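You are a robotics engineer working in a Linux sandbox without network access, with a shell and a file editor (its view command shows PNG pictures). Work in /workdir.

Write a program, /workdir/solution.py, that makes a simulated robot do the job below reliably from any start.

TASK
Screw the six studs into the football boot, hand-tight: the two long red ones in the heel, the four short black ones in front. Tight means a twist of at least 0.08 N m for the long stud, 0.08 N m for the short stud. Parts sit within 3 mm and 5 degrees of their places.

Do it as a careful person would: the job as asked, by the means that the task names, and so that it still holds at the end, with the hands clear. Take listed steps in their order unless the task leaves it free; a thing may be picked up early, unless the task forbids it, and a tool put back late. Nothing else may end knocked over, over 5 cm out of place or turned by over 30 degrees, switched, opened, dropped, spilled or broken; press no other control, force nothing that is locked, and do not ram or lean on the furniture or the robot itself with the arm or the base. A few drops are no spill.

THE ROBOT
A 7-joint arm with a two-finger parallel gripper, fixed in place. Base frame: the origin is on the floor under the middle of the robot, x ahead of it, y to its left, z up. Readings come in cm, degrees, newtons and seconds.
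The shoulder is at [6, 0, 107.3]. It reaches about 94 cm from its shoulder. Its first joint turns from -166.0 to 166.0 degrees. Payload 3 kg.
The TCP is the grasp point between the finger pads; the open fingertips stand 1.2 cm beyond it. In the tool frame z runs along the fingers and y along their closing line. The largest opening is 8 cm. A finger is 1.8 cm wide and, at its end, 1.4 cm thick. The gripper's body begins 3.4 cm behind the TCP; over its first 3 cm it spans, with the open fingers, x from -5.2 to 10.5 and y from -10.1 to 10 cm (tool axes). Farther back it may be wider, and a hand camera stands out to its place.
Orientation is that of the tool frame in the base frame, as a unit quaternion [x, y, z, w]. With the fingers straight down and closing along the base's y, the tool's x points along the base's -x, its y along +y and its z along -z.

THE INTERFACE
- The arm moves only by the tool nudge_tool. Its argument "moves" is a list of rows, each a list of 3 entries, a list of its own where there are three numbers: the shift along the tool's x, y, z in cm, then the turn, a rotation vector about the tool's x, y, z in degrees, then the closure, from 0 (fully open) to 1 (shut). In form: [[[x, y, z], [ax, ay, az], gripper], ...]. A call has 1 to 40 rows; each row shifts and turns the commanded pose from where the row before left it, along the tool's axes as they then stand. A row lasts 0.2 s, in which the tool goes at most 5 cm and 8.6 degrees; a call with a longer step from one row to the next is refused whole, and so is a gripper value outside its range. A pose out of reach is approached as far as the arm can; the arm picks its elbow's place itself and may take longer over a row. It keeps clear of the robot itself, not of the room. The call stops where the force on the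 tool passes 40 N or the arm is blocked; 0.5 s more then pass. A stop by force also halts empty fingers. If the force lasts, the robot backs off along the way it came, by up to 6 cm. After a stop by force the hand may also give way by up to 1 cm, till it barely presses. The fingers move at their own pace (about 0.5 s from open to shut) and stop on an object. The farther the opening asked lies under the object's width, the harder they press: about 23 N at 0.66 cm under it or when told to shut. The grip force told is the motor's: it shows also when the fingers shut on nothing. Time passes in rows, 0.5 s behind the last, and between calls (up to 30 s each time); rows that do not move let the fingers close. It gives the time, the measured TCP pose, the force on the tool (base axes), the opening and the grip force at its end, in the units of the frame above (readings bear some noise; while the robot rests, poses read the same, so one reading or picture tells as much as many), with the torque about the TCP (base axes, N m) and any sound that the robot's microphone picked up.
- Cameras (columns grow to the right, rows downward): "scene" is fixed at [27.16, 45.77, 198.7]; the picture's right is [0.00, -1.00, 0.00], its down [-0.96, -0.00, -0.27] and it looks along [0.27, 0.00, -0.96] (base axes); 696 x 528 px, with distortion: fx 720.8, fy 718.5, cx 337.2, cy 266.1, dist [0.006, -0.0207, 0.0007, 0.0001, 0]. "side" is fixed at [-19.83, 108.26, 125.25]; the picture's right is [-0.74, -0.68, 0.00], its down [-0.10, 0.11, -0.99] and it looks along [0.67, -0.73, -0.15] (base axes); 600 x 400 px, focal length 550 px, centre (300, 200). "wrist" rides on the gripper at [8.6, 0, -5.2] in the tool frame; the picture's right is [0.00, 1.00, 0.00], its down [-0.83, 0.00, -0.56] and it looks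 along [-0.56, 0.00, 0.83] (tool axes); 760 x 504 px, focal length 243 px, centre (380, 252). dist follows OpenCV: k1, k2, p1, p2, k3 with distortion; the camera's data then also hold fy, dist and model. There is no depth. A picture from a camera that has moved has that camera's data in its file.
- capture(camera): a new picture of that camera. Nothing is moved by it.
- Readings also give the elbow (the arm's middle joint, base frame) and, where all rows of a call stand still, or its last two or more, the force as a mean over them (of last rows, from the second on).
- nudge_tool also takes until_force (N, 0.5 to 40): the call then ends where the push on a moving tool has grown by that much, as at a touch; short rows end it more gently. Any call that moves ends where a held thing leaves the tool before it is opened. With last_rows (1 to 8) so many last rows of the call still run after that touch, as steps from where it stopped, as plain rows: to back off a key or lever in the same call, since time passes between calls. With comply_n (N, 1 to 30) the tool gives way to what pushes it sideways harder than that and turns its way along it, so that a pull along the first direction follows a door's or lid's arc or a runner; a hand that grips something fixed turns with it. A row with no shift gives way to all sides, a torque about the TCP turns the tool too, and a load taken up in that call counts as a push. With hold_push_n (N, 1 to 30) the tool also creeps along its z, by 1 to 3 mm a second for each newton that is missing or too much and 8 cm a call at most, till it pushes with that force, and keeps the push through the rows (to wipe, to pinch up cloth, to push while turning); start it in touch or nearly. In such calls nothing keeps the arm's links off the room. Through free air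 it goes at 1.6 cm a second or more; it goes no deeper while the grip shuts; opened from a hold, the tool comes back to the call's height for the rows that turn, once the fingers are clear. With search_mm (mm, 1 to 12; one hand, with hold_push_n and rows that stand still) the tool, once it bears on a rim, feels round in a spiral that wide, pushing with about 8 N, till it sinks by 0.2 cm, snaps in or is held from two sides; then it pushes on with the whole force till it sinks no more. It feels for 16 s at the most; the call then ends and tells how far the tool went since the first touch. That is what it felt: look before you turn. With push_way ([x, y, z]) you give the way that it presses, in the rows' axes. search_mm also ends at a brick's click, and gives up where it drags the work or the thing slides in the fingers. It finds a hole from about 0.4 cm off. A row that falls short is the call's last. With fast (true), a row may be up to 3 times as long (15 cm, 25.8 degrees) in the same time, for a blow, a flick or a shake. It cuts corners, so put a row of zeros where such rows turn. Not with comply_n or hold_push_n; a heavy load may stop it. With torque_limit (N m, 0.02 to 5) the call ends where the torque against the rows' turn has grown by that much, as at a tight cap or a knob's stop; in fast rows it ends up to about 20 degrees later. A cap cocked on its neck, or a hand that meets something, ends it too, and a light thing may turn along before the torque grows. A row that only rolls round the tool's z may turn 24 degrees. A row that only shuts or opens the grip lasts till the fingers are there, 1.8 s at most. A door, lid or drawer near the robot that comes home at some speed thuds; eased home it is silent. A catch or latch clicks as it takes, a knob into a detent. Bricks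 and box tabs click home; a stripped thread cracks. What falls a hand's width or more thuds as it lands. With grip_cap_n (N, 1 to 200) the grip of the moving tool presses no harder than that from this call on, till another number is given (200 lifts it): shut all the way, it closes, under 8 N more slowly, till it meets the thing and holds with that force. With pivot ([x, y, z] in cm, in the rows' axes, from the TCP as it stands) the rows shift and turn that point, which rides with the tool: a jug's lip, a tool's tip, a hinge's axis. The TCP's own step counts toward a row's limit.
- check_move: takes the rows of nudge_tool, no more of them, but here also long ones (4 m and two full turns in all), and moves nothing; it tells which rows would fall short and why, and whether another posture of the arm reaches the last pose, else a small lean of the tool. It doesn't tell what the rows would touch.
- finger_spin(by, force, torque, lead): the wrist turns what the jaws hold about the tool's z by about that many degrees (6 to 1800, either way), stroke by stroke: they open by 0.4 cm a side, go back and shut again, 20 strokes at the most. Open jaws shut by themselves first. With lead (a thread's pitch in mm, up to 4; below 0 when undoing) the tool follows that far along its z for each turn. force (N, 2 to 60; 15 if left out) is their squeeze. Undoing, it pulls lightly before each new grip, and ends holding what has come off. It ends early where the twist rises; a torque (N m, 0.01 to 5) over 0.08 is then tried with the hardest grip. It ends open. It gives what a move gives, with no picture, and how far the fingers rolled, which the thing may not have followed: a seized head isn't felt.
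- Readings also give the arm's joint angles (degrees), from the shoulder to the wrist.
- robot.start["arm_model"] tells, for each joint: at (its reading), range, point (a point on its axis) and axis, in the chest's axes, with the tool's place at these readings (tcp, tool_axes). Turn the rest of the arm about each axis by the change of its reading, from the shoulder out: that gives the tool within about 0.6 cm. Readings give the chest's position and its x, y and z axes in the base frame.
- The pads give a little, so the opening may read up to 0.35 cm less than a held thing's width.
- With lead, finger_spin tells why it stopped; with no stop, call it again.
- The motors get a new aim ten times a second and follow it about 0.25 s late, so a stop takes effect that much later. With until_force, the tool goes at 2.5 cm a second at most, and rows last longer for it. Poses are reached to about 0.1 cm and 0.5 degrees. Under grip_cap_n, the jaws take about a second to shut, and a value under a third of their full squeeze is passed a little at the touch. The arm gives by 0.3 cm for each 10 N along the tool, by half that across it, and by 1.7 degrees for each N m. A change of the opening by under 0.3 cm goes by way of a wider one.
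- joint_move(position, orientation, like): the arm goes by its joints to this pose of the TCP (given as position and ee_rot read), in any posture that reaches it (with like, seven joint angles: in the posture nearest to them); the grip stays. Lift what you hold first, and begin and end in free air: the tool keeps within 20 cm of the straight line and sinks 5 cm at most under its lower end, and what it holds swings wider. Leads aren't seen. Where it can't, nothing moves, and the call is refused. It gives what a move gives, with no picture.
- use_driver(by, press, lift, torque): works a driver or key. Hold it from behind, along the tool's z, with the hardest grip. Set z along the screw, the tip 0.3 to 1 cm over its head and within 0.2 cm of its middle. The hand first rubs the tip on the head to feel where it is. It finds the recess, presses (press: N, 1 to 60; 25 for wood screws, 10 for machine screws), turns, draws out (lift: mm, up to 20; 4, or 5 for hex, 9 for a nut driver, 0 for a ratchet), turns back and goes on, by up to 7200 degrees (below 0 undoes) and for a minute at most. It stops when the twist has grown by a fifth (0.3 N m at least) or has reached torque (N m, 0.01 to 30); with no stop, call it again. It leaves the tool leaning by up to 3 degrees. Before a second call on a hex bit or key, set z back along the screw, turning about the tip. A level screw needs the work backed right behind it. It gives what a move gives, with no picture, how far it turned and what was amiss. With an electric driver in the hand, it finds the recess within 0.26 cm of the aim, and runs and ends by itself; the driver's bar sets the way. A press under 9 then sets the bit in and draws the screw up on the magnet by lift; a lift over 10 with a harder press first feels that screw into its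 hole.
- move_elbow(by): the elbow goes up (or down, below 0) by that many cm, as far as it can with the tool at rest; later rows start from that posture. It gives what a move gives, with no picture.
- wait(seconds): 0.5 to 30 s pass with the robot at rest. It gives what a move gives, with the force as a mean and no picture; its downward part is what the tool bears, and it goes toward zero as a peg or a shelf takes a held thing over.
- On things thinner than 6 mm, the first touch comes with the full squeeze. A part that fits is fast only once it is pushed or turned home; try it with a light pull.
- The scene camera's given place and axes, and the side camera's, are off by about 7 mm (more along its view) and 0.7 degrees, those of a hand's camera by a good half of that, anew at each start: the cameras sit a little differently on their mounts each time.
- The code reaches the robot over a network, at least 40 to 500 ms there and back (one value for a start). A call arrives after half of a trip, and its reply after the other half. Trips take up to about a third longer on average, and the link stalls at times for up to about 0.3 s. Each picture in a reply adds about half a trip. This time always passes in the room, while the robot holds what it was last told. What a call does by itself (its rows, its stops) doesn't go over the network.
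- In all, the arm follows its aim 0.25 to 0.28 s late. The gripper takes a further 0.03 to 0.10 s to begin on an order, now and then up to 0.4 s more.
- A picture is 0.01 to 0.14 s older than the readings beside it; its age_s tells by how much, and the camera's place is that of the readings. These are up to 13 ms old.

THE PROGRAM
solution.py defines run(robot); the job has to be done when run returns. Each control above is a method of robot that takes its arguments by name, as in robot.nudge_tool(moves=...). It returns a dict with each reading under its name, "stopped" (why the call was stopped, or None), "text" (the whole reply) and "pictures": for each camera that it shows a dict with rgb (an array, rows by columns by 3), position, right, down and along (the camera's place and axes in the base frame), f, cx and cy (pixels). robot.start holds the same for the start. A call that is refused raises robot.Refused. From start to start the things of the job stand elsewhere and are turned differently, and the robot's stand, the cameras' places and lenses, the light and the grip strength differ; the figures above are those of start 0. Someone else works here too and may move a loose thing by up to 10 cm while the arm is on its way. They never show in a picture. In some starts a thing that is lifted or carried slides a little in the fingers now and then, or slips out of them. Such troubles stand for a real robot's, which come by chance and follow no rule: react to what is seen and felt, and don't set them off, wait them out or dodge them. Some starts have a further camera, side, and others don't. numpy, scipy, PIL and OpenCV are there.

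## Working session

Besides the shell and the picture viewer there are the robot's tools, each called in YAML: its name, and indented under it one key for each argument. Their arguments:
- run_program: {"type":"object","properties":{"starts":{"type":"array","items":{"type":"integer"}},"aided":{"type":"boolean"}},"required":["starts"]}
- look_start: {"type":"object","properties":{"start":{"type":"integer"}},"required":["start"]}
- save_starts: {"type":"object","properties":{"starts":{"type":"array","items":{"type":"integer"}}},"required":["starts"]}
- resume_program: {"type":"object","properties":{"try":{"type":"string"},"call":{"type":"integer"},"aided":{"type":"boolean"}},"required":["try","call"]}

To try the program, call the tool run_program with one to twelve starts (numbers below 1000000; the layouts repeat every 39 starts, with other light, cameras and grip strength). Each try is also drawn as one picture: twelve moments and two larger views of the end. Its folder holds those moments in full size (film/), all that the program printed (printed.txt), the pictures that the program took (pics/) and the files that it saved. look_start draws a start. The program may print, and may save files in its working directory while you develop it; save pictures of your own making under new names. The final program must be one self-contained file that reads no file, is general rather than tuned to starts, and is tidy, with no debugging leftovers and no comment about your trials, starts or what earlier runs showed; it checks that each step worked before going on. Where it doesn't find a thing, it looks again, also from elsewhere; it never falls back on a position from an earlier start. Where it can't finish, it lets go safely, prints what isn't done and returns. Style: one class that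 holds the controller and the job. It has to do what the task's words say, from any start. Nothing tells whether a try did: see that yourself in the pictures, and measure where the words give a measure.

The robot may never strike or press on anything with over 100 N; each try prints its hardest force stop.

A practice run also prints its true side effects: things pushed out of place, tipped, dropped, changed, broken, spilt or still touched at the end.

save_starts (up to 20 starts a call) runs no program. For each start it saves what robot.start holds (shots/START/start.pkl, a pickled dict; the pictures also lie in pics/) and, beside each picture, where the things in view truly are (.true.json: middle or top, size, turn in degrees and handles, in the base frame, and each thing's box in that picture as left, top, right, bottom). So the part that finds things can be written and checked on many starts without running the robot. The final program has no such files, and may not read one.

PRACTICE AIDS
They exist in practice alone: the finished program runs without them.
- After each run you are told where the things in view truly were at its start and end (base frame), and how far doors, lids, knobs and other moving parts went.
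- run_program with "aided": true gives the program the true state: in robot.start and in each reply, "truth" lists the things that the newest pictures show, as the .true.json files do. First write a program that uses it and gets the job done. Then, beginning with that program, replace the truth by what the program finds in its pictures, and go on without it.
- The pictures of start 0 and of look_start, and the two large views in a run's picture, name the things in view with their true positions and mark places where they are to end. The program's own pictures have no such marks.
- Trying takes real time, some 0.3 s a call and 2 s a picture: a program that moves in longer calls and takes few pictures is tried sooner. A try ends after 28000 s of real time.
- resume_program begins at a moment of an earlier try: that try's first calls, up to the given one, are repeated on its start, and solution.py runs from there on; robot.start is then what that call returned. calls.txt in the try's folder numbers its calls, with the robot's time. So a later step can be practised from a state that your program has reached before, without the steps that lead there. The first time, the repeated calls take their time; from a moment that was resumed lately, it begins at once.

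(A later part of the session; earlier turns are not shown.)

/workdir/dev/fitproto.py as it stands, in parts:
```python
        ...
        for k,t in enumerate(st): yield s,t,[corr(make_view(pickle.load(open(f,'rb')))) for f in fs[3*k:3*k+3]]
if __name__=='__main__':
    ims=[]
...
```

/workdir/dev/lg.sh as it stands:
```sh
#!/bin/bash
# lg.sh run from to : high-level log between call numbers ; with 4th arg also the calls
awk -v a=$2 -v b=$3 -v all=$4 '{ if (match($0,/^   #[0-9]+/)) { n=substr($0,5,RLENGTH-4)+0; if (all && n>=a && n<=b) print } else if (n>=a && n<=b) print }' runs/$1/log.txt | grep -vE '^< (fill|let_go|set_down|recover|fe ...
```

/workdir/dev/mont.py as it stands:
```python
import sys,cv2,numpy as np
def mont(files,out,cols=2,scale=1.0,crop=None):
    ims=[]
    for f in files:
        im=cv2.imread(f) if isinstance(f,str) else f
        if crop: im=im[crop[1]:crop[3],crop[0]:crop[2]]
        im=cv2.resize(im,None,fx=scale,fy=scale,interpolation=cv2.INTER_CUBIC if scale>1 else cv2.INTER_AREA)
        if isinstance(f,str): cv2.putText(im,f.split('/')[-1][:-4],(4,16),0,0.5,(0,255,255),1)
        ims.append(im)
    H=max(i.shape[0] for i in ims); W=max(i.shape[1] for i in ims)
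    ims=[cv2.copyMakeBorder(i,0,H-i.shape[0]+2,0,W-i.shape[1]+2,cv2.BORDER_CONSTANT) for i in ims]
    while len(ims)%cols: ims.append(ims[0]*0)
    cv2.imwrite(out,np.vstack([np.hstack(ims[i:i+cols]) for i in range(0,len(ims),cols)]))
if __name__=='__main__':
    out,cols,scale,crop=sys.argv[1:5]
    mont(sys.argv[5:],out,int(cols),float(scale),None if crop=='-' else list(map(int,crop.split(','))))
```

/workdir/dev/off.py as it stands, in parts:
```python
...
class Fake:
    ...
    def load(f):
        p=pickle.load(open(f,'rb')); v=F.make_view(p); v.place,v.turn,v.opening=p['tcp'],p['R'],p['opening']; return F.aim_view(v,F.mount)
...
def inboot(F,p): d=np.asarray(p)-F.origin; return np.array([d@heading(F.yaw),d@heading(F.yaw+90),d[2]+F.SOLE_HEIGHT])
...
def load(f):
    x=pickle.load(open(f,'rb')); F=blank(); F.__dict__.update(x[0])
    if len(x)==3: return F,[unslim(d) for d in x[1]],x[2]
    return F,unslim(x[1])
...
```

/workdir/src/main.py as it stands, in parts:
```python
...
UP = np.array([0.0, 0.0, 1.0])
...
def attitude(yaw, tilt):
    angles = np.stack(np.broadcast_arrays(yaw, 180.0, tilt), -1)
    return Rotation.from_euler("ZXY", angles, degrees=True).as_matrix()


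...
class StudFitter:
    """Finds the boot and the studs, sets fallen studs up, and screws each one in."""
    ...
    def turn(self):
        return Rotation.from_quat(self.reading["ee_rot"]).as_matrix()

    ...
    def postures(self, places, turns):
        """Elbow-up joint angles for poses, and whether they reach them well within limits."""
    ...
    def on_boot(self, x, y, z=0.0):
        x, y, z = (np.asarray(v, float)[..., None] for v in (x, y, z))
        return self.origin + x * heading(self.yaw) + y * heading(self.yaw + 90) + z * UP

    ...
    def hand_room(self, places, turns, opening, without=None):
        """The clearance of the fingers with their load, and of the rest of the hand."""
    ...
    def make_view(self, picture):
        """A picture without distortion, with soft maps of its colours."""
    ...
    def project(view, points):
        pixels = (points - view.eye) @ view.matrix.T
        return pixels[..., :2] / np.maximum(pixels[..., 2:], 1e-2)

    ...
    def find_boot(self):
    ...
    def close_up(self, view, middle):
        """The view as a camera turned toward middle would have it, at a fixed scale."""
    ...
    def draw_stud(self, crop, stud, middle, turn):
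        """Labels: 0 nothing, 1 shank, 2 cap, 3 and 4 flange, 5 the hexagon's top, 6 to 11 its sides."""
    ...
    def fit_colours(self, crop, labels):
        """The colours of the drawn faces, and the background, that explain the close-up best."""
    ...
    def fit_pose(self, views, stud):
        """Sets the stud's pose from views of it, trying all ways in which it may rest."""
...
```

View /workdir/tmp/a.png

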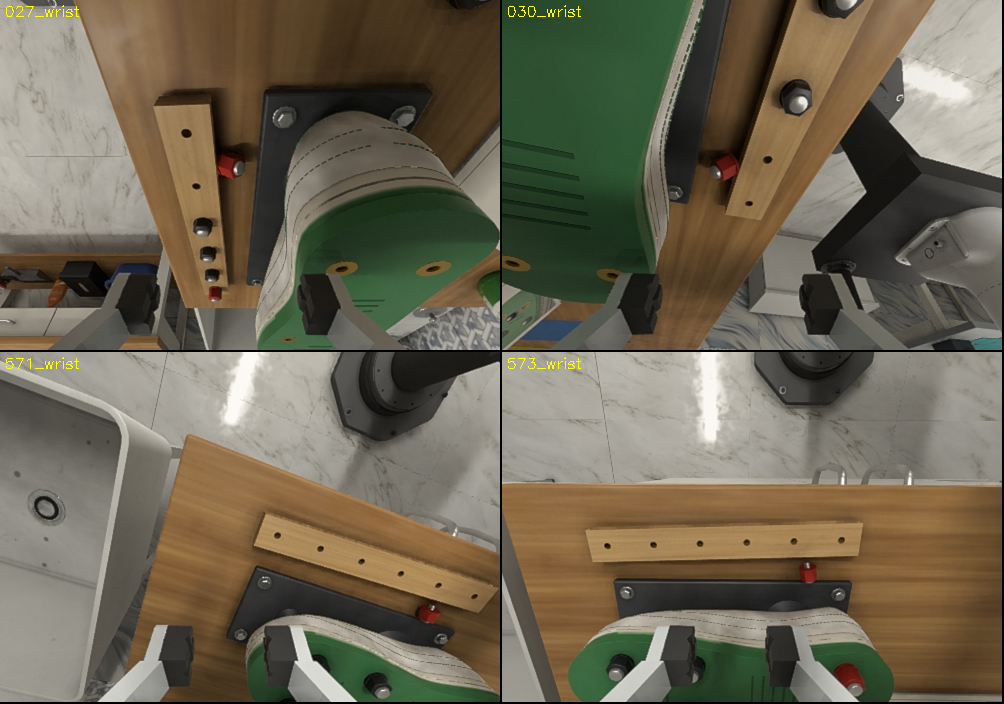

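```bash
cd /workdir; W=200 dev/lg.sh 013_start13 380 600 | grep -E 'fit_pose|^At|plan_grip' | head -8;  cat > dev/t6.py <<'E'
from off import *
F,V,(stud,)=load(sys.argv[1]); F.fit_pose(V,stud)
F.studs=[s for s in F.studs if np.linalg.norm(s.middle-stud.middle)>1.5]
print(inboot(F,stud.middle).round(2),F.yaw,inboot(F,F.rack[0]).round(2),F.rack[1:],stud.turn[:,2].round(2))
for yaw in (-105,-97,-90,-83,-75,75,83,90,97,105):
    row=[]
    for tilt in (-30,-22.5,-15,-7.5,0,7.5,15,22.5,30):
        R=attitude(yaw+F.yaw,tilt); 
        r=[F.hand_room((stud.middle+l*UP-0.35*R[:,2])[None],R[None],2.55)[:,0] for l in (0.3,0.9)]
        row.append('%4.1f/%4.1f,%4.1f'%(r[0][0],r[1][0],r[0][1]))
    print(yaw,' '.join(row))
E
cd dev; python3 t6.py $(ls ../runs/013_start13/*fit_pose.pkl | head -1)
```

```text
< fit_pose <S [10.94,69.55,91.15] tilt0 az0 hex-8>
< plan_grip {cost: 1.1,place: [10.94,69.55,92.14],turn: y-158 l0,opening: 3.1,direct: True,askew: False} 
At the far toe socket: the fingers did not get the stud
< fit_pose <S [6.07,66.6,91.03] tilt35 az-145 hex-22>
< plan_grip {cost: 2.76,place: [5.59,66.26,91.92],turn: y35 l30,opening: 3.1,direct: True,askew: False} 
< fit_pose <L [21.45,58.64,90.92] tilt89 az105 hex17>
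! plan_grip there is no room to take the stud
At the far heel socket: there is no room to take the stud
[ 0.92 -7.7   1.22] -0.06548467888396917 [ 10.4 -10.4   1.6] (np.float64(1.9345153211160309), 14.6, 1.85, 0.1) [-0.22  0.71  0.67]
-105 -0.2/-0.1, 0.4 -0.2/-0.2,-0.4 -0.2/-0.2,-1.2 -0.2/-0.2,-1.9 -0.2/-0.2,-2.5 -0.2/-0.2,-3.3 -0.2/-0.2,-4.0 -0.2/-0.0,-4.5 -0.2/-0.1,-4.5
-97 -0.1/-0.1, 0.2 -0.1/ 0.0,-0.2 -0.2/ 0.0,-1.0 -0.2/-0.1,-1.8 -0.2/-0.2,-2.4 -0.2/-0.2,-3.2 -0.2/-0.2,-3.9 -0.2/-0.0,-4.5 -0.2/ 0.1,-4.5
-90  0.0/ 0.2,-0.3  0.2/ 0.2,-0.0  0.1/ 0.2,-0.8  0.1/ 0.2,-1.6  0.1/ 0.1,-2.3 -0.0/-0.0,-3.1 -0.1/-0.1,-3.8 -0.2/-0.0,-4.4 -0.2/ 0.1,-4.5
-83  0.0/ 0.1,-0.3  0.0/ 0.1,-0.2 -0.0/ 0.2,-1.0 -0.0/ 0.1,-1.8 -0.0/-0.0,-2.4 -0.1/-0.1,-3.2 -0.2/-0.2,-3.9 -0.2/-0.0,-4.5 -0.2/ 0.1,-4.5
-75 -0.2/-0.1,-0.3 -0.2/-0.0,-0.7 -0.2/-0.2,-1.2 -0.2/-0.2,-1.9 -0.2/-0.2,-2.5 -0.2/-0.2,-3.3 -0.2/-0.2,-4.0 -0.2/-0.0,-4.5 -0.2/ 0.0,-4.5
75 -0.2/-0.1,-4.6 -0.2/-0.0,-4.3 -0.2/-0.2,-4.7 -0.2/-0.2,-4.5 -0.2/-0.2,-4.0 -0.2/-0.2,-3.6 -0.2/-0.2,-2.6 -0.2/-0.2,-1.6 -0.2/-0.1,-0.9
83 -0.2/ 0.1,-4.1 -0.2/-0.0,-3.9 -0.2/-0.2,-4.4 -0.2/-0.2,-4.5 -0.2/-0.2,-3.6 -0.2/-0.1,-3.6 -0.2/ 0.0,-2.6 -0.1/ 0.0,-1.6 -0.1/-0.1,-0.9
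90 -0.2/ 0.1,-3.9 -0.2/-0.0,-3.7 -0.1/-0.1,-4.1 -0.0/-0.0,-4.5  0.1/ 0.1,-3.5  0.1/ 0.2,-3.6  0.1/ 0.2,-2.6  0.2/ 0.2,-1.6  0.0/ 0.2,-0.9
97 -0.2/ 0.1,-4.0 -0.2/-0.0,-3.7 -0.2/-0.2,-4.2 -0.1/-0.1,-4.5 -0.0/-0.0,-3.5 -0.0/ 0.1,-3.6 -0.0/ 0.2,-2.6  0.0/ 0.1,-1.6  0.0/ 0.1,-0.9
105 -0.2/ 0.0,-4.4 -0.2/-0.0,-3.7 -0.2/-0.2,-4.0 -0.2/-0.2,-4.5 -0.2/-0.2,-3.5 -0.2/-0.2,-3.6 -0.2/-0.2,-2.6 -0.2/-0.0,-1.6 -0.2/-0.1,-0.9
```

```bash
cd /workdir; cat > dev/t6.py <<'E'
from off import *
for f in sys.argv[1:]:
  F,V,(stud,)=load(f); F.fit_pose(V,stud)
  F.studs=[s for s in F.studs if np.linalg.norm(s.middle-stud.middle)>1.5]
  print(inboot(F,stud.middle).round(2),inboot(F,F.rack[0]).round(2),F.rack[1],stud.turn[:,2].round(2),len(F.studs))
  for yaw in (-105,-97,-90,-83,83,90,97,105):
    row=[]
    for tilt in ((-45,-37.5,-34,-30,-26) if yaw<0 else (34,37.5,41,45,52)):
        R=attitude(yaw+F.yaw,tilt); 
        r=[F.hand_room((stud.middle+l*UP-0.35*R[:,2])[None],R[None],2.55)[:,0] for l in (0.3,0.75)]
        row.append('%4.1f/%4.1f,%4.1f/%4.1f %d|'%(r[0][0],r[1][0],r[0][1],r[1][1],F.postures(stud.middle[None],R[None])[1][0]))
    print(yaw,' '.join(row))
E
cd dev; python3 t6.py $(ls ../runs/013_start13/*fit_pose.pkl | sed -n '1p;$p'); cd ..; grep -B14 'did not get' runs/013_start13/log.txt | head -15 | cut -c1-120;  grep -A12 '> pick_up' runs/013_start13/log.txt | grep -B1 -A6 'until' | grep -E 'o1\.[0-9]' | cut -c1-120 | head -12
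```

```text
[ 0.92 -7.7   1.22] [ 10.4 -10.4   1.6] 1.9345153211160309 [-0.22  0.71  0.67] 5
-105 -0.3/-0.2,-2.1/-1.7 0| -0.2/-0.2,-0.8/-0.3 0| -0.2/-0.2,-0.1/ 0.3 0| -0.2/-0.2, 0.4/ 0.4 0| -0.2/-0.2,-0.0/-0.0 0|
-97 -0.3/ 0.1,-2.1/-1.7 0| -0.2/-0.0,-0.8/-0.3 0| -0.1/-0.0,-0.1/ 0.3 0| -0.1/-0.1, 0.2/ 0.4 0| -0.1/-0.1, 0.1/ 0.2 0|
-90 -0.3/ 0.1,-2.1/-1.7 0| -0.2/ 0.3,-0.8/-0.4 0| -0.1/ 0.3,-0.6/-0.2 0|  0.0/ 0.2,-0.3/ 0.1 0|  0.1/ 0.2,-0.1/ 0.4 0|
-83 -0.3/ 0.1,-2.1/-1.7 0| -0.2/ 0.2,-0.8/-0.4 0| -0.1/ 0.1,-0.6/-0.2 0|  0.0/ 0.1,-0.3/ 0.1 0|  0.1/ 0.1,-0.1/ 0.2 0|
83 -0.1/-0.0,-0.5/-0.0 0| -0.2/-0.0,-0.2/ 0.2 0| -0.2/ 0.0, 0.0/ 0.5 0| -0.3/ 0.1, 0.2/ 0.6 0| -0.3/-0.0,-0.2/ 0.3 0|
90 -0.1/ 0.3,-0.6/-0.2 0| -0.2/ 0.3,-0.5/-0.4 0| -0.2/ 0.2,-0.4/-0.4 0| -0.3/ 0.1,-0.3/-0.3 0| -0.3/-0.0,-0.2/-0.2 0|
97 -0.1/ 0.1,-0.6/-0.2 0| -0.2/ 0.2,-0.8/-0.4 0| -0.2/ 0.2,-1.1/-0.6 0| -0.3/ 0.1,-1.1/-0.9 0| -0.3/-0.0,-1.0/-1.0 1|
105 -0.2/-0.2,-0.6/-0.2 0| -0.2/-0.2,-0.6/-0.4 0| -0.2/-0.1,-0.7/-0.6 1| -0.3/-0.1,-0.7/-0.7 1| -0.3/-0.0,-0.8/-0.8 1|
[ 0.72 -6.71  0.89] [ 10.4 -10.4   1.6] 1.9345153211160309 [-0.24  0.97 -0.03] 0
-105 -0.2/-0.1,-2.4/-2.0 0| -0.1/-0.0,-1.1/-0.6 0| -0.1/ 0.0,-0.4/-0.1 0| -0.2/ 0.1,-0.6/-0.6 0| -0.2/ 0.1,-1.0/-1.0 0|
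-97 -0.2/ 0.2,-2.4/-2.0 0| -0.1/ 0.3,-1.1/-0.6 0| -0.1/ 0.3,-0.4/ 0.0 0| -0.2/ 0.2,-0.3/-0.3 0| -0.2/ 0.2,-0.8/-0.8 0|
-90 -0.2/ 0.3,-2.4/-2.0 0| -0.1/ 0.3,-1.1/-0.6 0| -0.1/ 0.3,-0.4/ 0.0 0| -0.1/ 0.3,-0.2/-0.2 0| -0.1/ 0.2,-0.6/-0.6 0|
-83 -0.2/ 0.2,-2.4/-2.0 0| -0.1/ 0.3,-1.1/-0.6 0| -0.1/ 0.3,-0.4/ 0.0 0| -0.2/ 0.2,-0.4/-0.4 0| -0.2/ 0.2,-0.8/-0.8 0|
83 -0.1/ 0.3,-1.2/-1.2 0| -0.1/ 0.3,-1.6/-1.6 0| -0.1/ 0.3,-1.0/-1.0 0| -0.2/ 0.2,-0.3/-0.3 0| -0.4/ 0.1,-0.6/-0.5 0|
90 -0.1/ 0.3,-1.0/-1.0 0| -0.1/ 0.3,-1.0/-1.0 0| -0.1/ 0.3,-0.7/-0.7 0| -0.2/ 0.3,-0.2/-0.1 0| -0.3/ 0.1,-0.5/-0.4 0|
97 -0.1/ 0.3,-1.3/-1.3 0| -0.1/ 0.3,-1.3/-1.3 0| -0.1/ 0.3,-0.8/-0.8 0| -0.2/ 0.2,-0.2/-0.1 0| -0.4/ 0.1,-0.5/-0.5 1|
105 -0.1/ 0.0,-1.2/-1.2 0| -0.1/-0.0,-1.2/-1.2 0| -0.1/-0.1,-0.7/-0.7 0| -0.2/-0.1,-0.2/-0.1 1| -0.4/ 0.0,-0.6/-0.5 1|
The near toe stud is in and tight.
< fill None  cpu3.5
> fill [5] #390
> pick_up [<S [10.92, 69.54, 91.44] s0.94>,5] #390
   #391 t730 nudge r1  p[38.88, 62.45, 104.84] y-113 l-0.5 F[0.2, -0.2, -0.4] M0.01 o5.98 q3 10 q7 -2  
   #392 t733 nudge r10  p[10.67, 69.57, 98.02] y-60 l0.1 F[0.3, -0.5, 0.0] M0.02 o5.98 q3 24 q7 -26  
   #394 t738 nudge r18  p[11.21, 69.41, 97.72] y-165 l0.1 F[0.4, 0.1, 0.6] M0.04 o5.98 q3 8 q7 74  
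< fit_pose None <S [10.94, 69.55, 91.15] tilt0 az0 hex-8> cpu1.3
< plan_grip {'cost': '1.1', 'place': '[10.94, 69.55, 92.14]', 'turn': 'y-158 l0', 'opening': '3.1', 'direct': 'True', 'a
   #396 t741 nudge r1  p[11.21, 69.43, 97.68] y-165 l0.2 F[0.1, 0.1, 0.3] M-0.03 o3.06 q3 8 q7 74  
   #397 t742 nudge r1  p[10.93, 69.52, 95.74] y-158 l-0.1 F[-0.4, -0.2, -0.4] M-0.02 o3.06 q3 9 q7 67  
   #399 t746 nudge r10 {'until': 5.0} p[10.81, 69.73, 92.26] y-158 l-0.1 F[-0.4, 0.4, -0.4] M0.03 o3.06 q3 9 q7 68  
   #400 t746 nudge r1  p[10.89, 69.54, 92.17] y-158 l0.0 F[0.2, 0.9, -0.2] M0.01 o3.06 q3 9 q7 68  
   #401 t748 nudge r1  p[10.88, 69.55, 92.16] y-158 l0.0 F[-0.1, 0.6, -0.2] M-0.03 o0.01 q3 9 q7 68  
! pick_up the fingers did not get the stud
   #44 t86 nudge r1  p[43.53, 55.14, 93.28] y-59 l-14.7 F[-0.3, -0.1, -0.1] M0.01 o1.58 q3 0 q7 -81  
   #45 t87 nudge r4  p[43.5, 55.12, 95.77] y-59 l-14.7 F[0.2, 0.9, -0.7] M0.0 o1.58 q3 0 q7 -80  
   #330 t621 nudge r1  p[38.64, 55.03, 93.38] y-55 l-15.2 F[0.3, 0.6, -0.8] M0.01 o1.55 q3 21 q7 -76  
   #331 t622 nudge r4  p[38.57, 54.95, 95.88] y-55 l-15.2 F[-0.5, 0.2, -0.8] M0.0 o1.55 q3 22 q7 -75  
   #422 t784 nudge r1  p[5.53, 66.21, 91.9] y35 l29.8 F[-1.0, -0.6, -0.2] M-0.02 o1.77 q3 14 q7 -82  
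```

```bash
cd /workdir; python3 - <<'E'
import cv2,numpy as np,pickle,sys
sys.path.insert(0,'dev')
from off import *
ims=[]
for s in (22,17):
    st=pickle.load(open(f'shots/{s}/start.pkl','rb')); F=StudFitter(Fake(st)); F.find_boot(); v=F.make_view(st['pictures']['scene'])
    c=F.project(v,F.on_boot(-5,19,2)).astype(int); im=cv2.cvtColor(st['pictures']['scene']['rgb'],cv2.COLOR_RGB2BGR)
    M=cv2.getRotationMatrix2D((float(c[0]),float(c[1])),-(F.yaw+90),2.6); M[:,2]+=np.array([480,300])-c
    ims.append(cv2.warpAffine(im,M,(960,600),flags=cv2.INTER_CUBIC))
mont(ims[:1],'tmp/a.png',cols=1)
E
```

```text
(no output)
```

View /workdir/tmp/a.png

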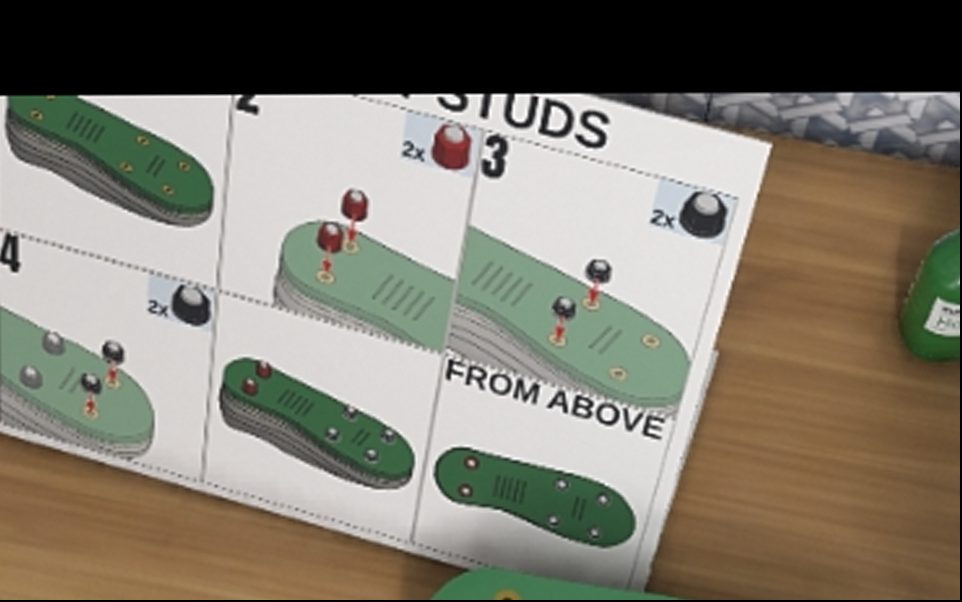

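```bash
cd /workdir; W=150 dev/lg.sh 013_start30 196 211 1; W=150 dev/lg.sh 013_start30 212 255; W=150 dev/lg.sh 013_start30 256 268 1; W=150 dev/lg.sh 013_start30 268 345 | uniq
```

```text
   #196 t374 r1  p[62.52,16.98,104.77] y-158 l-0.1 F[0.5,-0.3,0.7] M0.0 o6.02 q3 6 q7 -5  
   #197 t376 r7  p[56.22,14.67,98.86] y165 l0.3 F[-0.4,0.1,0.4] M-0.02 o6.02 q3 5 q7 31  
   #199 t380 r16  p[56.32,12.06,104.13] y-90 l-12.0 F[0.9,0.3,0.8] M-0.02 o6.02 q3 -2 q7 -89  
< fit_pose <S [56.21,14.59,92.14] tilt0 az0 hex1>
< plan_grip {cost: 5.02,place: [56.0,14.71,93.42],turn: y-29 l45,opening: 3.1,direct: True,askew: False} 
   #201 t384 r1  p[56.3,12.06,104.12] y-90 l-11.9 F[0.1,0.1,0.2] M0.01 o3.05 q3 -2 q7 -88  
   #202 t387 r14  p[53.96,15.93,95.96] y-29 l45.4 F[0.1,-0.6,0.0] M0.0 o3.05 q3 14 q7 -58  
   #204 t390 r9 {until: 5.0} p[55.94,14.58,93.29] y-29 l44.9 F[0.0,0.2,-0.4] M-0.01 o3.05 q3 12 q7 -54  
   #205 t390 r1  p[55.94,14.72,93.4] y-29 l44.6 F[0.0,0.2,0.0] M0.0 o3.05 q3 12 q7 -56  
   #206 t392 r1  p[55.94,14.72,93.39] y-29 l44.6 F[0.4,0.1,-0.4] M0.0 o1.56 q3 12 q7 -55  
   #207 t393 r4  p[56.08,14.77,95.94] y-29 l44.6 F[-0.2,-0.7,-0.9] M0.03 o1.56 q3 12 q7 -61  
< pick_up True [-0.64,-0.0,1.12] axis [0.7,0.0,-0.71]
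> start_thread [3] #207
   #208 t395 r6  p[67.93,17.12,104.71] y-20 l44.6 F[-0.4,-0.2,-0.1] M-0.01 o1.56 q3 10 q7 -88  
   #209 t396 r1  p[68.02,17.21,103.97] y-20 l44.6 F[0.3,0.4,-0.1] M0.0 o1.56 q3 10 q7 -87  
   #210 t398 r17 {until: 3.0} p[67.99,17.05,103.26] y-20 l44.6 F[-0.5,-0.8,-0.1] M-0.03 o1.57 q3 10 q7 -86 @ 8: the force on the tool passed its limit
! start_thread @ 8: the force on the tool passed its limit at 40 N (the readings are from after the stop); the commanded pose is now the measured one
At the far middle socket: @ 8: the force on the tool passed its limit at 40 N (the readings are from after the stop); the commanded pose is now the me
> recover [3] #210
> let_go [] #210
> set_down [] #210
   #211 t399 r13  p[68.73,16.88,103.97] y-25 l43.6 F[2.5,-1.3,3.6] M-0.02 o0.0 q3 10 q7 -88 @ 3: the force on the tool passed its limit at 40 N (the r
! set_down the stud slipped out of the fingers
< survey [<S [55.37,40.2,91.34] s1.00>,<S [56.02,24.61,92.34] s0.99>,<S [68.05,17.45,101.72] s0.80>] rack [[56.03,22.01,91.54],-88.8] card 16.47
> pick_up [<S [55.37,40.2,91.34] s1.00>,3] #219
< fit_pose <S [55.59,40.33,90.77] tilt151 az-4 hex-11>
< plan_grip {cost: 15.35,place: [55.84,40.31,91.49],turn: y176 l8,opening: 3.1,direct: False,askew: False} 
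< pick_up False [0.12,-0.0,0.73] axis [-0.58,-0.0,0.82]
> set_down [] #230
> pick_up [<S [63.29,47.32,90.8] tilt35 az-180 hex-30>,3] #235
< fit_pose <S [63.1,47.86,90.83] tilt103 az-38 hex16>
< plan_grip {cost: 8.56,place: [63.39,47.63,91.55],turn: y-38 l-22,opening: 3.1,direct: False,askew: False} 
< pick_up False [-0.03,0.0,0.76] axis [0.98,0.0,-0.19]
> set_down [] #246
> pick_up [<S [63.37,47.36,90.97] tilt101 az0 hex-30>,3] #252
   #256 t483 r14  p[63.35,47.31,97.39] y135 l0.0 F[0.5,1.0,0.2] M0.0 o5.98 q3 -9 q7 81  
< fit_pose <S [63.4,47.48,90.98] tilt34 az-42 hex25>
< plan_grip {cost: 2.92,place: [63.83,47.09,91.86],turn: y138 l30,opening: 3.1,direct: True,askew: False} 
   #258 t486 r1  p[63.34,47.29,97.51] y135 l0.2 F[0.8,-0.3,0.4] M0.04 o3.1 q3 -9 q7 81  
   #259 t488 r5  p[65.17,45.95,94.93] y138 l29.8 F[-0.6,0.0,0.7] M0.0 o3.1 q3 2 q7 66  
   #261 t490 r9 {until: 5.0} p[63.83,47.17,91.76] y138 l29.9 F[-0.6,1.1,-0.3] M0.0 o3.1 q3 3 q7 65  
   #262 t492 r1  p[63.84,47.17,91.74] y138 l29.9 F[0.8,-0.8,0.4] M0.06 o1.84 q3 3 q7 65  
   #263 t493 r4  p[63.81,47.07,94.24] y138 l29.9 F[1.7,0.7,-0.3] M-0.02 o1.84 q3 3 q7 66  
< pick_up True [0.07,-0.0,0.94] axis [-0.1,-0.0,-0.99]
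> start_thread [3] #263
   #264 t496 r12  p[68.34,17.91,104.4] y160 l-6.0 F[6.6,15.0,0.1] M-0.02 o1.61 q3 -11 q7 36  
   #265 t497 r1  p[68.32,17.86,104.44] y160 l-5.9 F[8.6,29.5,9.7] M0.01 o1.61 q3 -11 q7 36  
   #266 t498 r1  p[68.35,17.94,104.61] y161 l-6.3 F[3.8,7.1,0.5] M0.0 o1.58 q3 -11 q7 36 @ 1: the force on the tool passed its limit at 46 N (the read
! start_thread @ 1: the force on the tool passed its limit at 46 N (the readings are from after the stop); the commanded pose is now the measured one
At the far middle socket: @ 1: the force on the tool passed its limit at 46 N (the readings are from after the stop); the commanded pose is now the me
> recover [3] #266
> let_go [] #266
> set_down [] #266
   #267 t501 r12  p[61.72,50.8,93.58] y120 l30.1 F[-0.4,0.2,0.3] M0.0 o1.56 q3 3 q7 81  
   #268 t502 r3 {until: 3.0} p[61.56,50.91,92.7] y120 l30.0 F[-0.1,-0.8,0.3] M0.02 o1.56 q3 3 q7 80  
< survey [<S [56.02,24.61,92.34] s0.99>,<S [61.73,51.23,90.84] s0.97>,<S [68.45,17.05,101.72] s0.91>] rack [[56.03,22.01,91.54],-88.8] card 11.4
> pick_up [<S [56.02,24.61,92.34] s0.99>,3] #283
< fit_pose <S [55.95,24.55,92.17] tilt0 az0 hex3>
< plan_grip {cost: 3.45,place: [55.73,24.66,93.45],turn: y-27 l45,opening: 3.1,direct: True,askew: False} 
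< pick_up True [-0.76,-0.0,1.11] axis [0.71,-0.0,-0.71]
> start_thread [3] #295
< caught False 
< caught True 
< start_thread {height: 0.53,flat: 49.77}[68.06,17.51,100.72]
> tighten [3] #338
! best_stroke there is no room to turn the stud
! tighten there is no room to turn the stud
At the far middle socket: there is no room to turn the stud
> recover [3] #338
> let_go [] #338
! best_stroke there is no room to turn the stud
! recover there is no room to turn the stud
At the far middle socket: there is no room to turn the stud
> recover [4] #340
> let_go [] #340
```

```bash
cd /workdir; W=190 dev/lg.sh 013_start37 405 500 | uniq | grep -v '^[>!]'; echo; W=190 dev/lg.sh 013_start49 345 580 | uniq | grep -v '^[>!]'; echo;  W=190 dev/lg.sh 013_start33 425 520 | uniq | grep -v '^[>!]'
```

```text
< tighten {height: 0.05,flat: 258.55}[29.16,59.13,100.76]
< look_at_socket {height: -0.02,flat: 127.57} 
The near toe stud is in and tight.
At the far toe socket: the stud is not where it was
< survey [<S [18.39,54.22,90.88] s0.95>] rack [[17.23,60.43,91.58],-43.74] card 9.75
At the far toe socket: the stud is not where it was
< survey [<S [18.25,54.07,90.88] s0.82>] rack [[17.23,60.43,91.58],-43.74] card 9.28
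At the far toe socket: the stud is not where it was
< survey [<S [18.25,54.07,90.88] s0.81>] rack [[17.23,60.43,91.58],-43.74] card 9.29
< fit_pose <S [18.35,53.92,91.29] tilt94 az-50 hex17>
< plan_grip {cost: 16.9,place: [18.35,53.92,91.64],turn: y-125 l0,opening: 3.7,direct: False,askew: True} 
< pick_up False [-0.0,-0.0,0.43] axis [0.29,-0.94,0.15]
< fit_pose <S [4.31,76.59,90.83] tilt98 az-179 hex-4>
< plan_grip {cost: 9.39,place: [3.88,76.58,91.56],turn: y-179 l-22,opening: 3.1,direct: False,askew: False} 
< pick_up False [-0.16,0.0,0.75] axis [0.97,0.0,-0.25]
< fit_pose <S [-0.11,80.81,91.02] tilt34 az142 hex24>
< plan_grip {cost: 5.16,place: [-0.49,81.11,92.22],turn: y-38 l-15,opening: 3.1,direct: True,askew: False} 

< tighten {height: 0.05,flat: 242.93}[29.14,59.12,100.78]
< look_at_socket {height: 0.04,flat: 78.81} 
The near toe stud is in and tight.
< fit_pose <S [-1.27,80.99,90.94] tilt65 az-20 hex-11>
< plan_grip {cost: 17.34,place: [-1.21,80.92,91.73],turn: y-50 l-15,opening: 3.7,direct: False,askew: True} 
< pick_up False [0.13,-0.0,0.84] axis [0.58,-0.64,-0.51]
< fit_pose <S [9.48,87.59,90.87] tilt153 az-138 hex-29>
At the far toe socket: there is no room to take the stud
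< survey [<S [9.53,87.76,90.9] s0.95>] rack [[10.84,66.4,91.6],-50.91] card 18.58
< fit_pose <S [9.51,87.6,90.84] tilt153 az-140 hex-30>
At the far toe socket: there is no room to take the stud
< survey [<S [9.53,87.76,90.9] s0.98>] rack [[10.84,66.4,91.6],-50.91] card 14.27
< fit_pose <S [9.5,87.57,90.9] tilt151 az-137 hex-28>
< plan_grip {cost: 15.63,place: [9.2,87.3,91.62],turn: y43 l45,opening: 3.1,direct: False,askew: False} 
< pick_up False [-0.27,-0.0,0.77] axis [-0.95,-0.0,0.31]
< fit_pose <S [2.89,83.82,90.98] tilt0 az0 hex6>
< plan_grip {cost: 2.11,place: [2.89,83.73,92.17],turn: y96 l15,opening: 3.1,direct: True,askew: False} 
< pick_up True [-0.17,0.0,1.21] axis [0.26,-0.0,-0.97]
< caught False 
At the far toe socket: the thread was not found
< survey [<S [32.37,46.07,90.9] s0.93>] rack [[10.84,66.4,91.6],-50.91] card 14.27
< fit_pose <S [32.34,46.36,90.83] tilt153 az130 hex25>
< plan_grip {cost: 15.62,place: [32.19,46.55,91.54],turn: y-50 l7,opening: 3.1,direct: False,askew: False} 
< pick_up False [0.12,0.0,0.74] axis [-0.54,-0.0,0.84]
< fit_pose <S [3.19,83.47,90.83] tilt107 az69 hex16>
< plan_grip {cost: 17.01,place: [3.2,83.38,91.62],turn: y99 l15,opening: 3.7,direct: False,askew: True} 
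< pick_up False [-0.03,-0.0,0.82] axis [0.73,0.48,0.49]
At the far toe socket: the stud slipped out of the fingers
< survey [<S [2.6,89.87,90.9] s0.95>] rack [[10.84,66.4,91.6],-50.91] card 18.5
< fit_pose <S [2.62,89.93,90.94] tilt32 az104 hex9>
< plan_grip {cost: 11.72,place: [2.62,90.21,92.02],turn: y89 l38,opening: 3.1,direct: False,askew: False} 
< pick_up False [-0.84,-0.0,0.68] axis [0.95,-0.0,-0.3]
< fit_pose <S [-1.43,82.59,91.01] tilt34 az41 hex13>
< plan_grip {cost: 5.04,place: [-1.17,82.98,92.22],turn: y56 l15,opening: 3.1,direct: True,askew: False} 
< pick_up True [-0.68,-0.0,0.91] axis [0.76,0.0,-0.65]

< look_at_socket {height: -0.04,flat: 82.84} 
The near toe stud is in and tight.
< fit_pose <S [12.29,77.44,90.84] tilt105 az-33 hex17>
< plan_grip {cost: 13.89,place: [12.5,77.3,91.73],turn: y-33 l-8,opening: 3.1,direct: False,askew: False} 
< pick_up False [-0.09,0.0,0.83] axis [0.99,-0.0,0.12]
At the far toe socket: there is no room to set the stud down
< survey [<L [39.84,48.27,91.4] s1.12>,<L [20.58,69.18,91.9] s1.06>,<S [12.17,77.17,91.4] s0.96>] rack [[26.0,63.85,91.6],-45.52] card 10.0
< fit_pose <S [12.38,77.51,91.05] tilt0 az0 hex-12>
< plan_grip {cost: 0.35,place: [12.38,77.51,92.04],turn: y-42 l0,opening: 3.1,direct: True,askew: False} 
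< pick_up True [0.0,-0.0,0.92] axis [-0.0,0.0,-1.0]
< caught False 
At the far toe socket: the thread was not found
```

```bash
cd /workdir; cat > dev/t7.py <<'E'
from off import *
def tile(F,V,stud,m0):
    row=[]
    for v in V:
        try: c=F.close_up(v,m0)
        except RuntimeError: row+=[np.zeros((156,156,3),np.uint8)]*2; continue
        w=c.matrix@np.linalg.inv(v.matrix); S=np.array([[3,0,1],[0,3,1],[0,0,1.]])
        im=cv2.warpPerspective(v.rgb,S@w,(156,156),flags=cv2.INTER_CUBIC); im=(255*(im.clip(0,255)/255)**.65).astype(np.uint8)[...,::-1].copy(); row.append(im.copy())
        if hasattr(stud,'turn'):
            L=F.draw_stud(c,stud,stud.middle,stud.turn); e=cv2.morphologyEx(L,cv2.MORPH_GRADIENT,np.ones((2,2)))>0; im[e]=(0,255,255)
        row.append(im)
    return np.hstack(row)
if __name__=='__main__':
  ims=[]
  for f in sys.argv[1:]:
    F,V,(stud,)=load(f); m0=stud.middle; t=time.time(); err=''
    try: F.fit_pose(V,stud)
    except RuntimeError as e: err='X'
    im=tile(F,V,stud,stud.middle)
    txt=f.split('start')[1][:-13]+err+(' t%.0f z%.2f'%(np.degrees(np.arccos(min(1,stud.turn[2,2]))),stud.middle[2]-F.counter) if hasattr(stud,'turn') else '')
    cv2.putText(im,txt,(3,14),0,.5,(255,255,255),1); ims.append(im)
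  mont(ims,'/workdir/tmp/a.png',cols=2)
E
cd dev; python3 t7.py $(ls ../runs/013_start49/*fit_pose.pkl | tail -9) $(ls ../runs/013_start37/*fit_pose.pkl | tail -6 | head -5) $(ls ../runs/013_start33/*fit_pose.pkl | sed -n '12,14p') $(ls ../runs/013_start30/*fit_pose.pkl | sed -n '5p')
```

```text
(no output)
```

View /workdir/tmp/a.png

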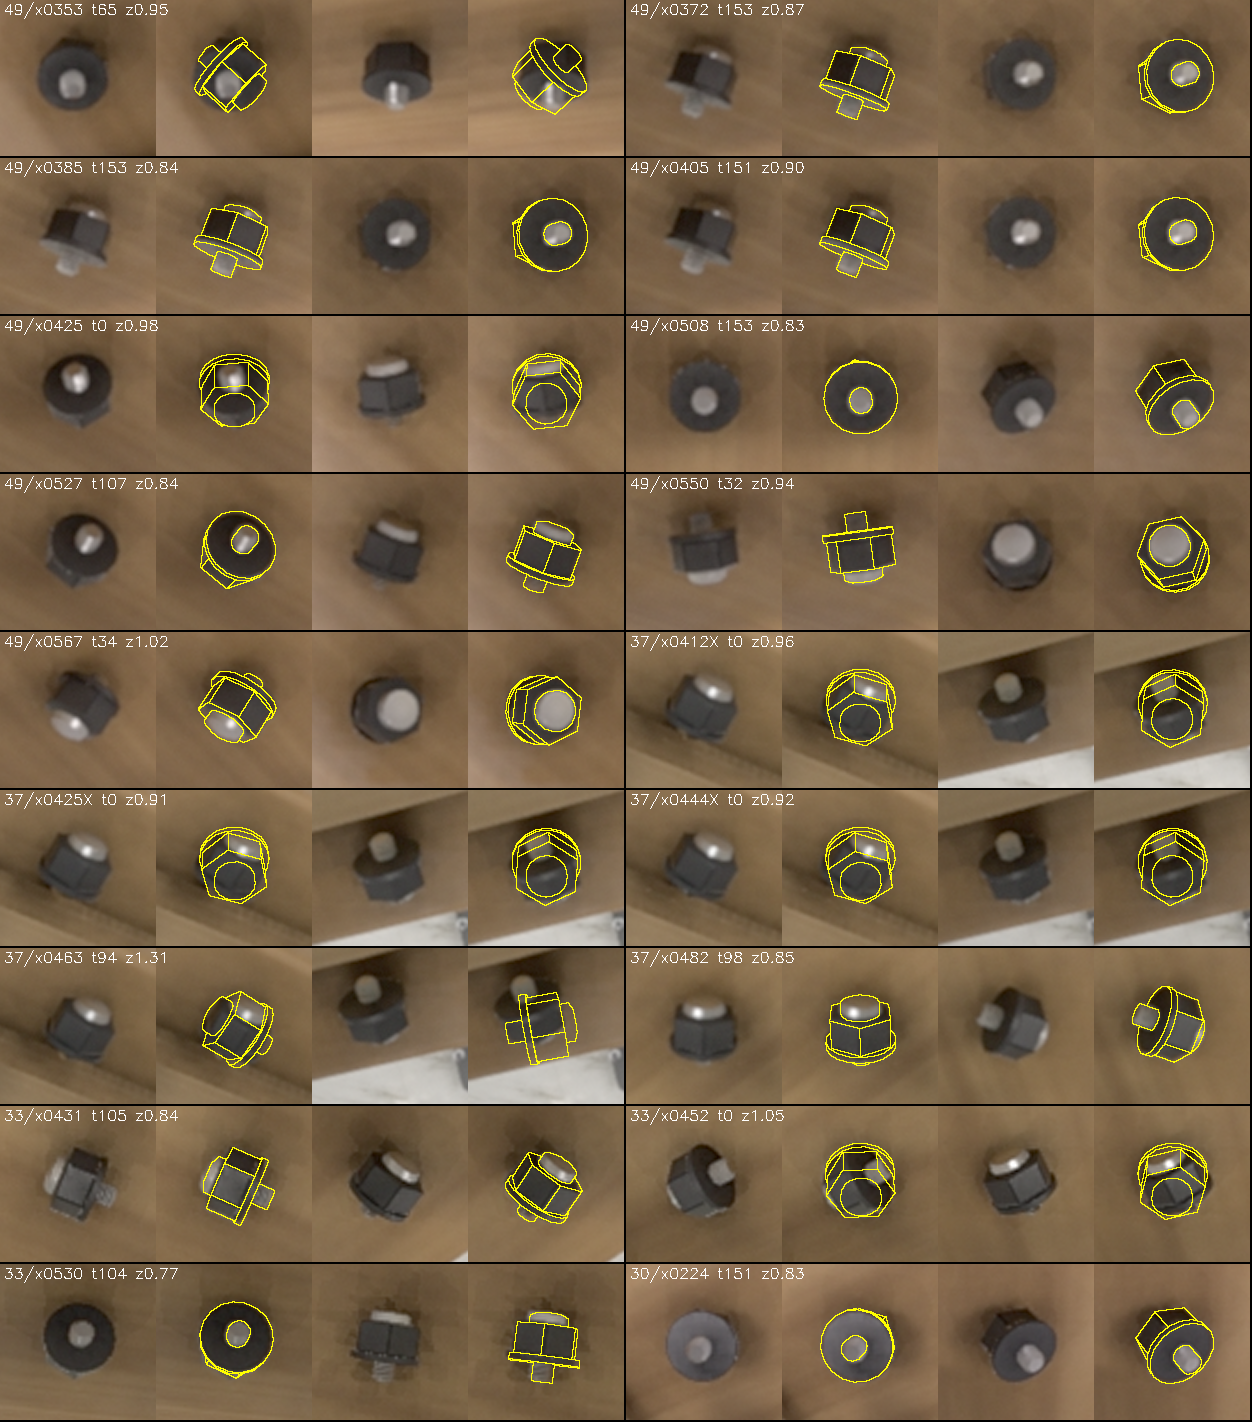

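```bash
cd /workdir; cat > dev/t8.py <<'E'
from off import *
from multiprocessing import Pool
def job(f):
    F,V,(stud,)=load(f)
    if stud.long: return None
    try: F.fit_pose(V,stud)
    except RuntimeError: return None
    out=[]
    for v in V:
        c=F.close_up(v,stud.middle); L=F.draw_stud(c,stud,stud.middle,stud.turn); pal,_=F.fit_colours(c,L); area=np.bincount(L.ravel(),minlength=12)/9; b=pal[:,:3].mean(1)
        light=c.rgb.mean(2); m=(c.kinds[...,0]>.8)&(c.radius<1.2)&(c.clear[...,0]>0)
        body=np.percentile(light[m],35) if m.sum()>10 else np.nan
        big=[k for k in range(3,12) if area[k]>25]
        out.append((body,b[1] if area[1]>15 else np.nan,b[2] if area[2]>30 else np.nan,max(b[big]),min(b[big])))
    return f,np.degrees(np.arccos(min(1,stud.turn[2,2]))),stud.middle[2]-F.counter,out
if __name__=='__main__':
    R=[r for r in Pool(2).map(job,sorted(glob.glob('/workdir/runs/01[23]*/*fit_pose.pkl'))) if r]
    pickle.dump(R,open('/workdir/tmp/stat.pkl','wb'))
    A=np.array([o for r in R for o in r[3]]); print(len(R))
    np.set_printoptions(precision=2,suppress=True,linewidth=150)
    q=[0,5,25,50,75,95,100]
    print('body',np.nanpercentile(A[:,0],q))
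    for i,n in enumerate(['shank','cap','maxface','minface'],1): print(n,np.nanpercentile(A[:,i],q),'minus body',np.nanpercentile(A[:,i]-A[:,0],q))
    print(sorted((round(r[1]),round(r[2],2)) for r in R if r[2]<1.8))
E
cd dev; time python3 t8.py
```

```text
89
body [0.27 0.46 0.57 0.66 0.75 0.89 1.09]
shank [0.17 0.64 0.99 1.46 1.73 1.88 1.9 ] minus body [-0.33  0.09  0.25  0.64  0.98  1.25  1.35]
cap [0.58 1.35 1.58 1.72 1.75 1.8  1.83] minus body [-0.09  0.52  0.9   1.04  1.12  1.25  1.35]
maxface [0.35 0.51 0.67 0.74 0.88 1.58 1.87] minus body [-0.21 -0.14  0.01  0.07  0.19  0.86  1.23]
minface [-0.42 -0.19  0.17  0.3   0.4   0.58  1.18] minus body [-1.32 -0.88 -0.54 -0.34 -0.21 -0.04  0.12]
[(0, np.float64(0.98)), (0, np.float64(1.05)), (0, np.float64(1.07)), (0, np.float64(1.08)), (0, np.float64(1.09)), (0, np.float64(1.09)), (0, np.float64(1.1)), (0, np.float64(1.11)), (0, np.float64(1.11)), (0, np.float64(1.14)), (31, np.float64(1.09)), (32, np.float64(0.94)), (33, np.float64(0.93)), (33, np.float64(1.0)), (33, np.float64(1.06)), (33, np.float64(1.1)), (34, np.float64(0.94)), (34, np.float64(0.96)), (34, np.float64(1.0)), (34, np.float64(1.01)), (34, np.float64(1.01)), (34, np.float64(1.02)), (34, np.float64(1.03)), (34, np.float64(1.04)), (35, np.float64(1.0)), (35, np.float64(1.05)), (35, np.float64(1.06)), (35, np.float64(1.07)), (65, np.float64(0.95)), (94, np.float64(1.31)), (95, np.float64(0.96)), (98, np.float64(0.85)), (99, np.float64(0.87)), (100, np.float64(0.79)), (103, np.float64(0.88)), (103, np.float64(0.89)), (104, np.float64(0.77)), (105, np.float64(0.84)), (107, np.float64(0.84)), (151, np.float64(0.83)), (151, np.float64(0.9)), (153, np.float64(0.83)), (153, np.float64(0.84)), (153, np.float64(0.87))]
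real	1m47.405s
user	3m25.891s
sys	0m6.276s
```

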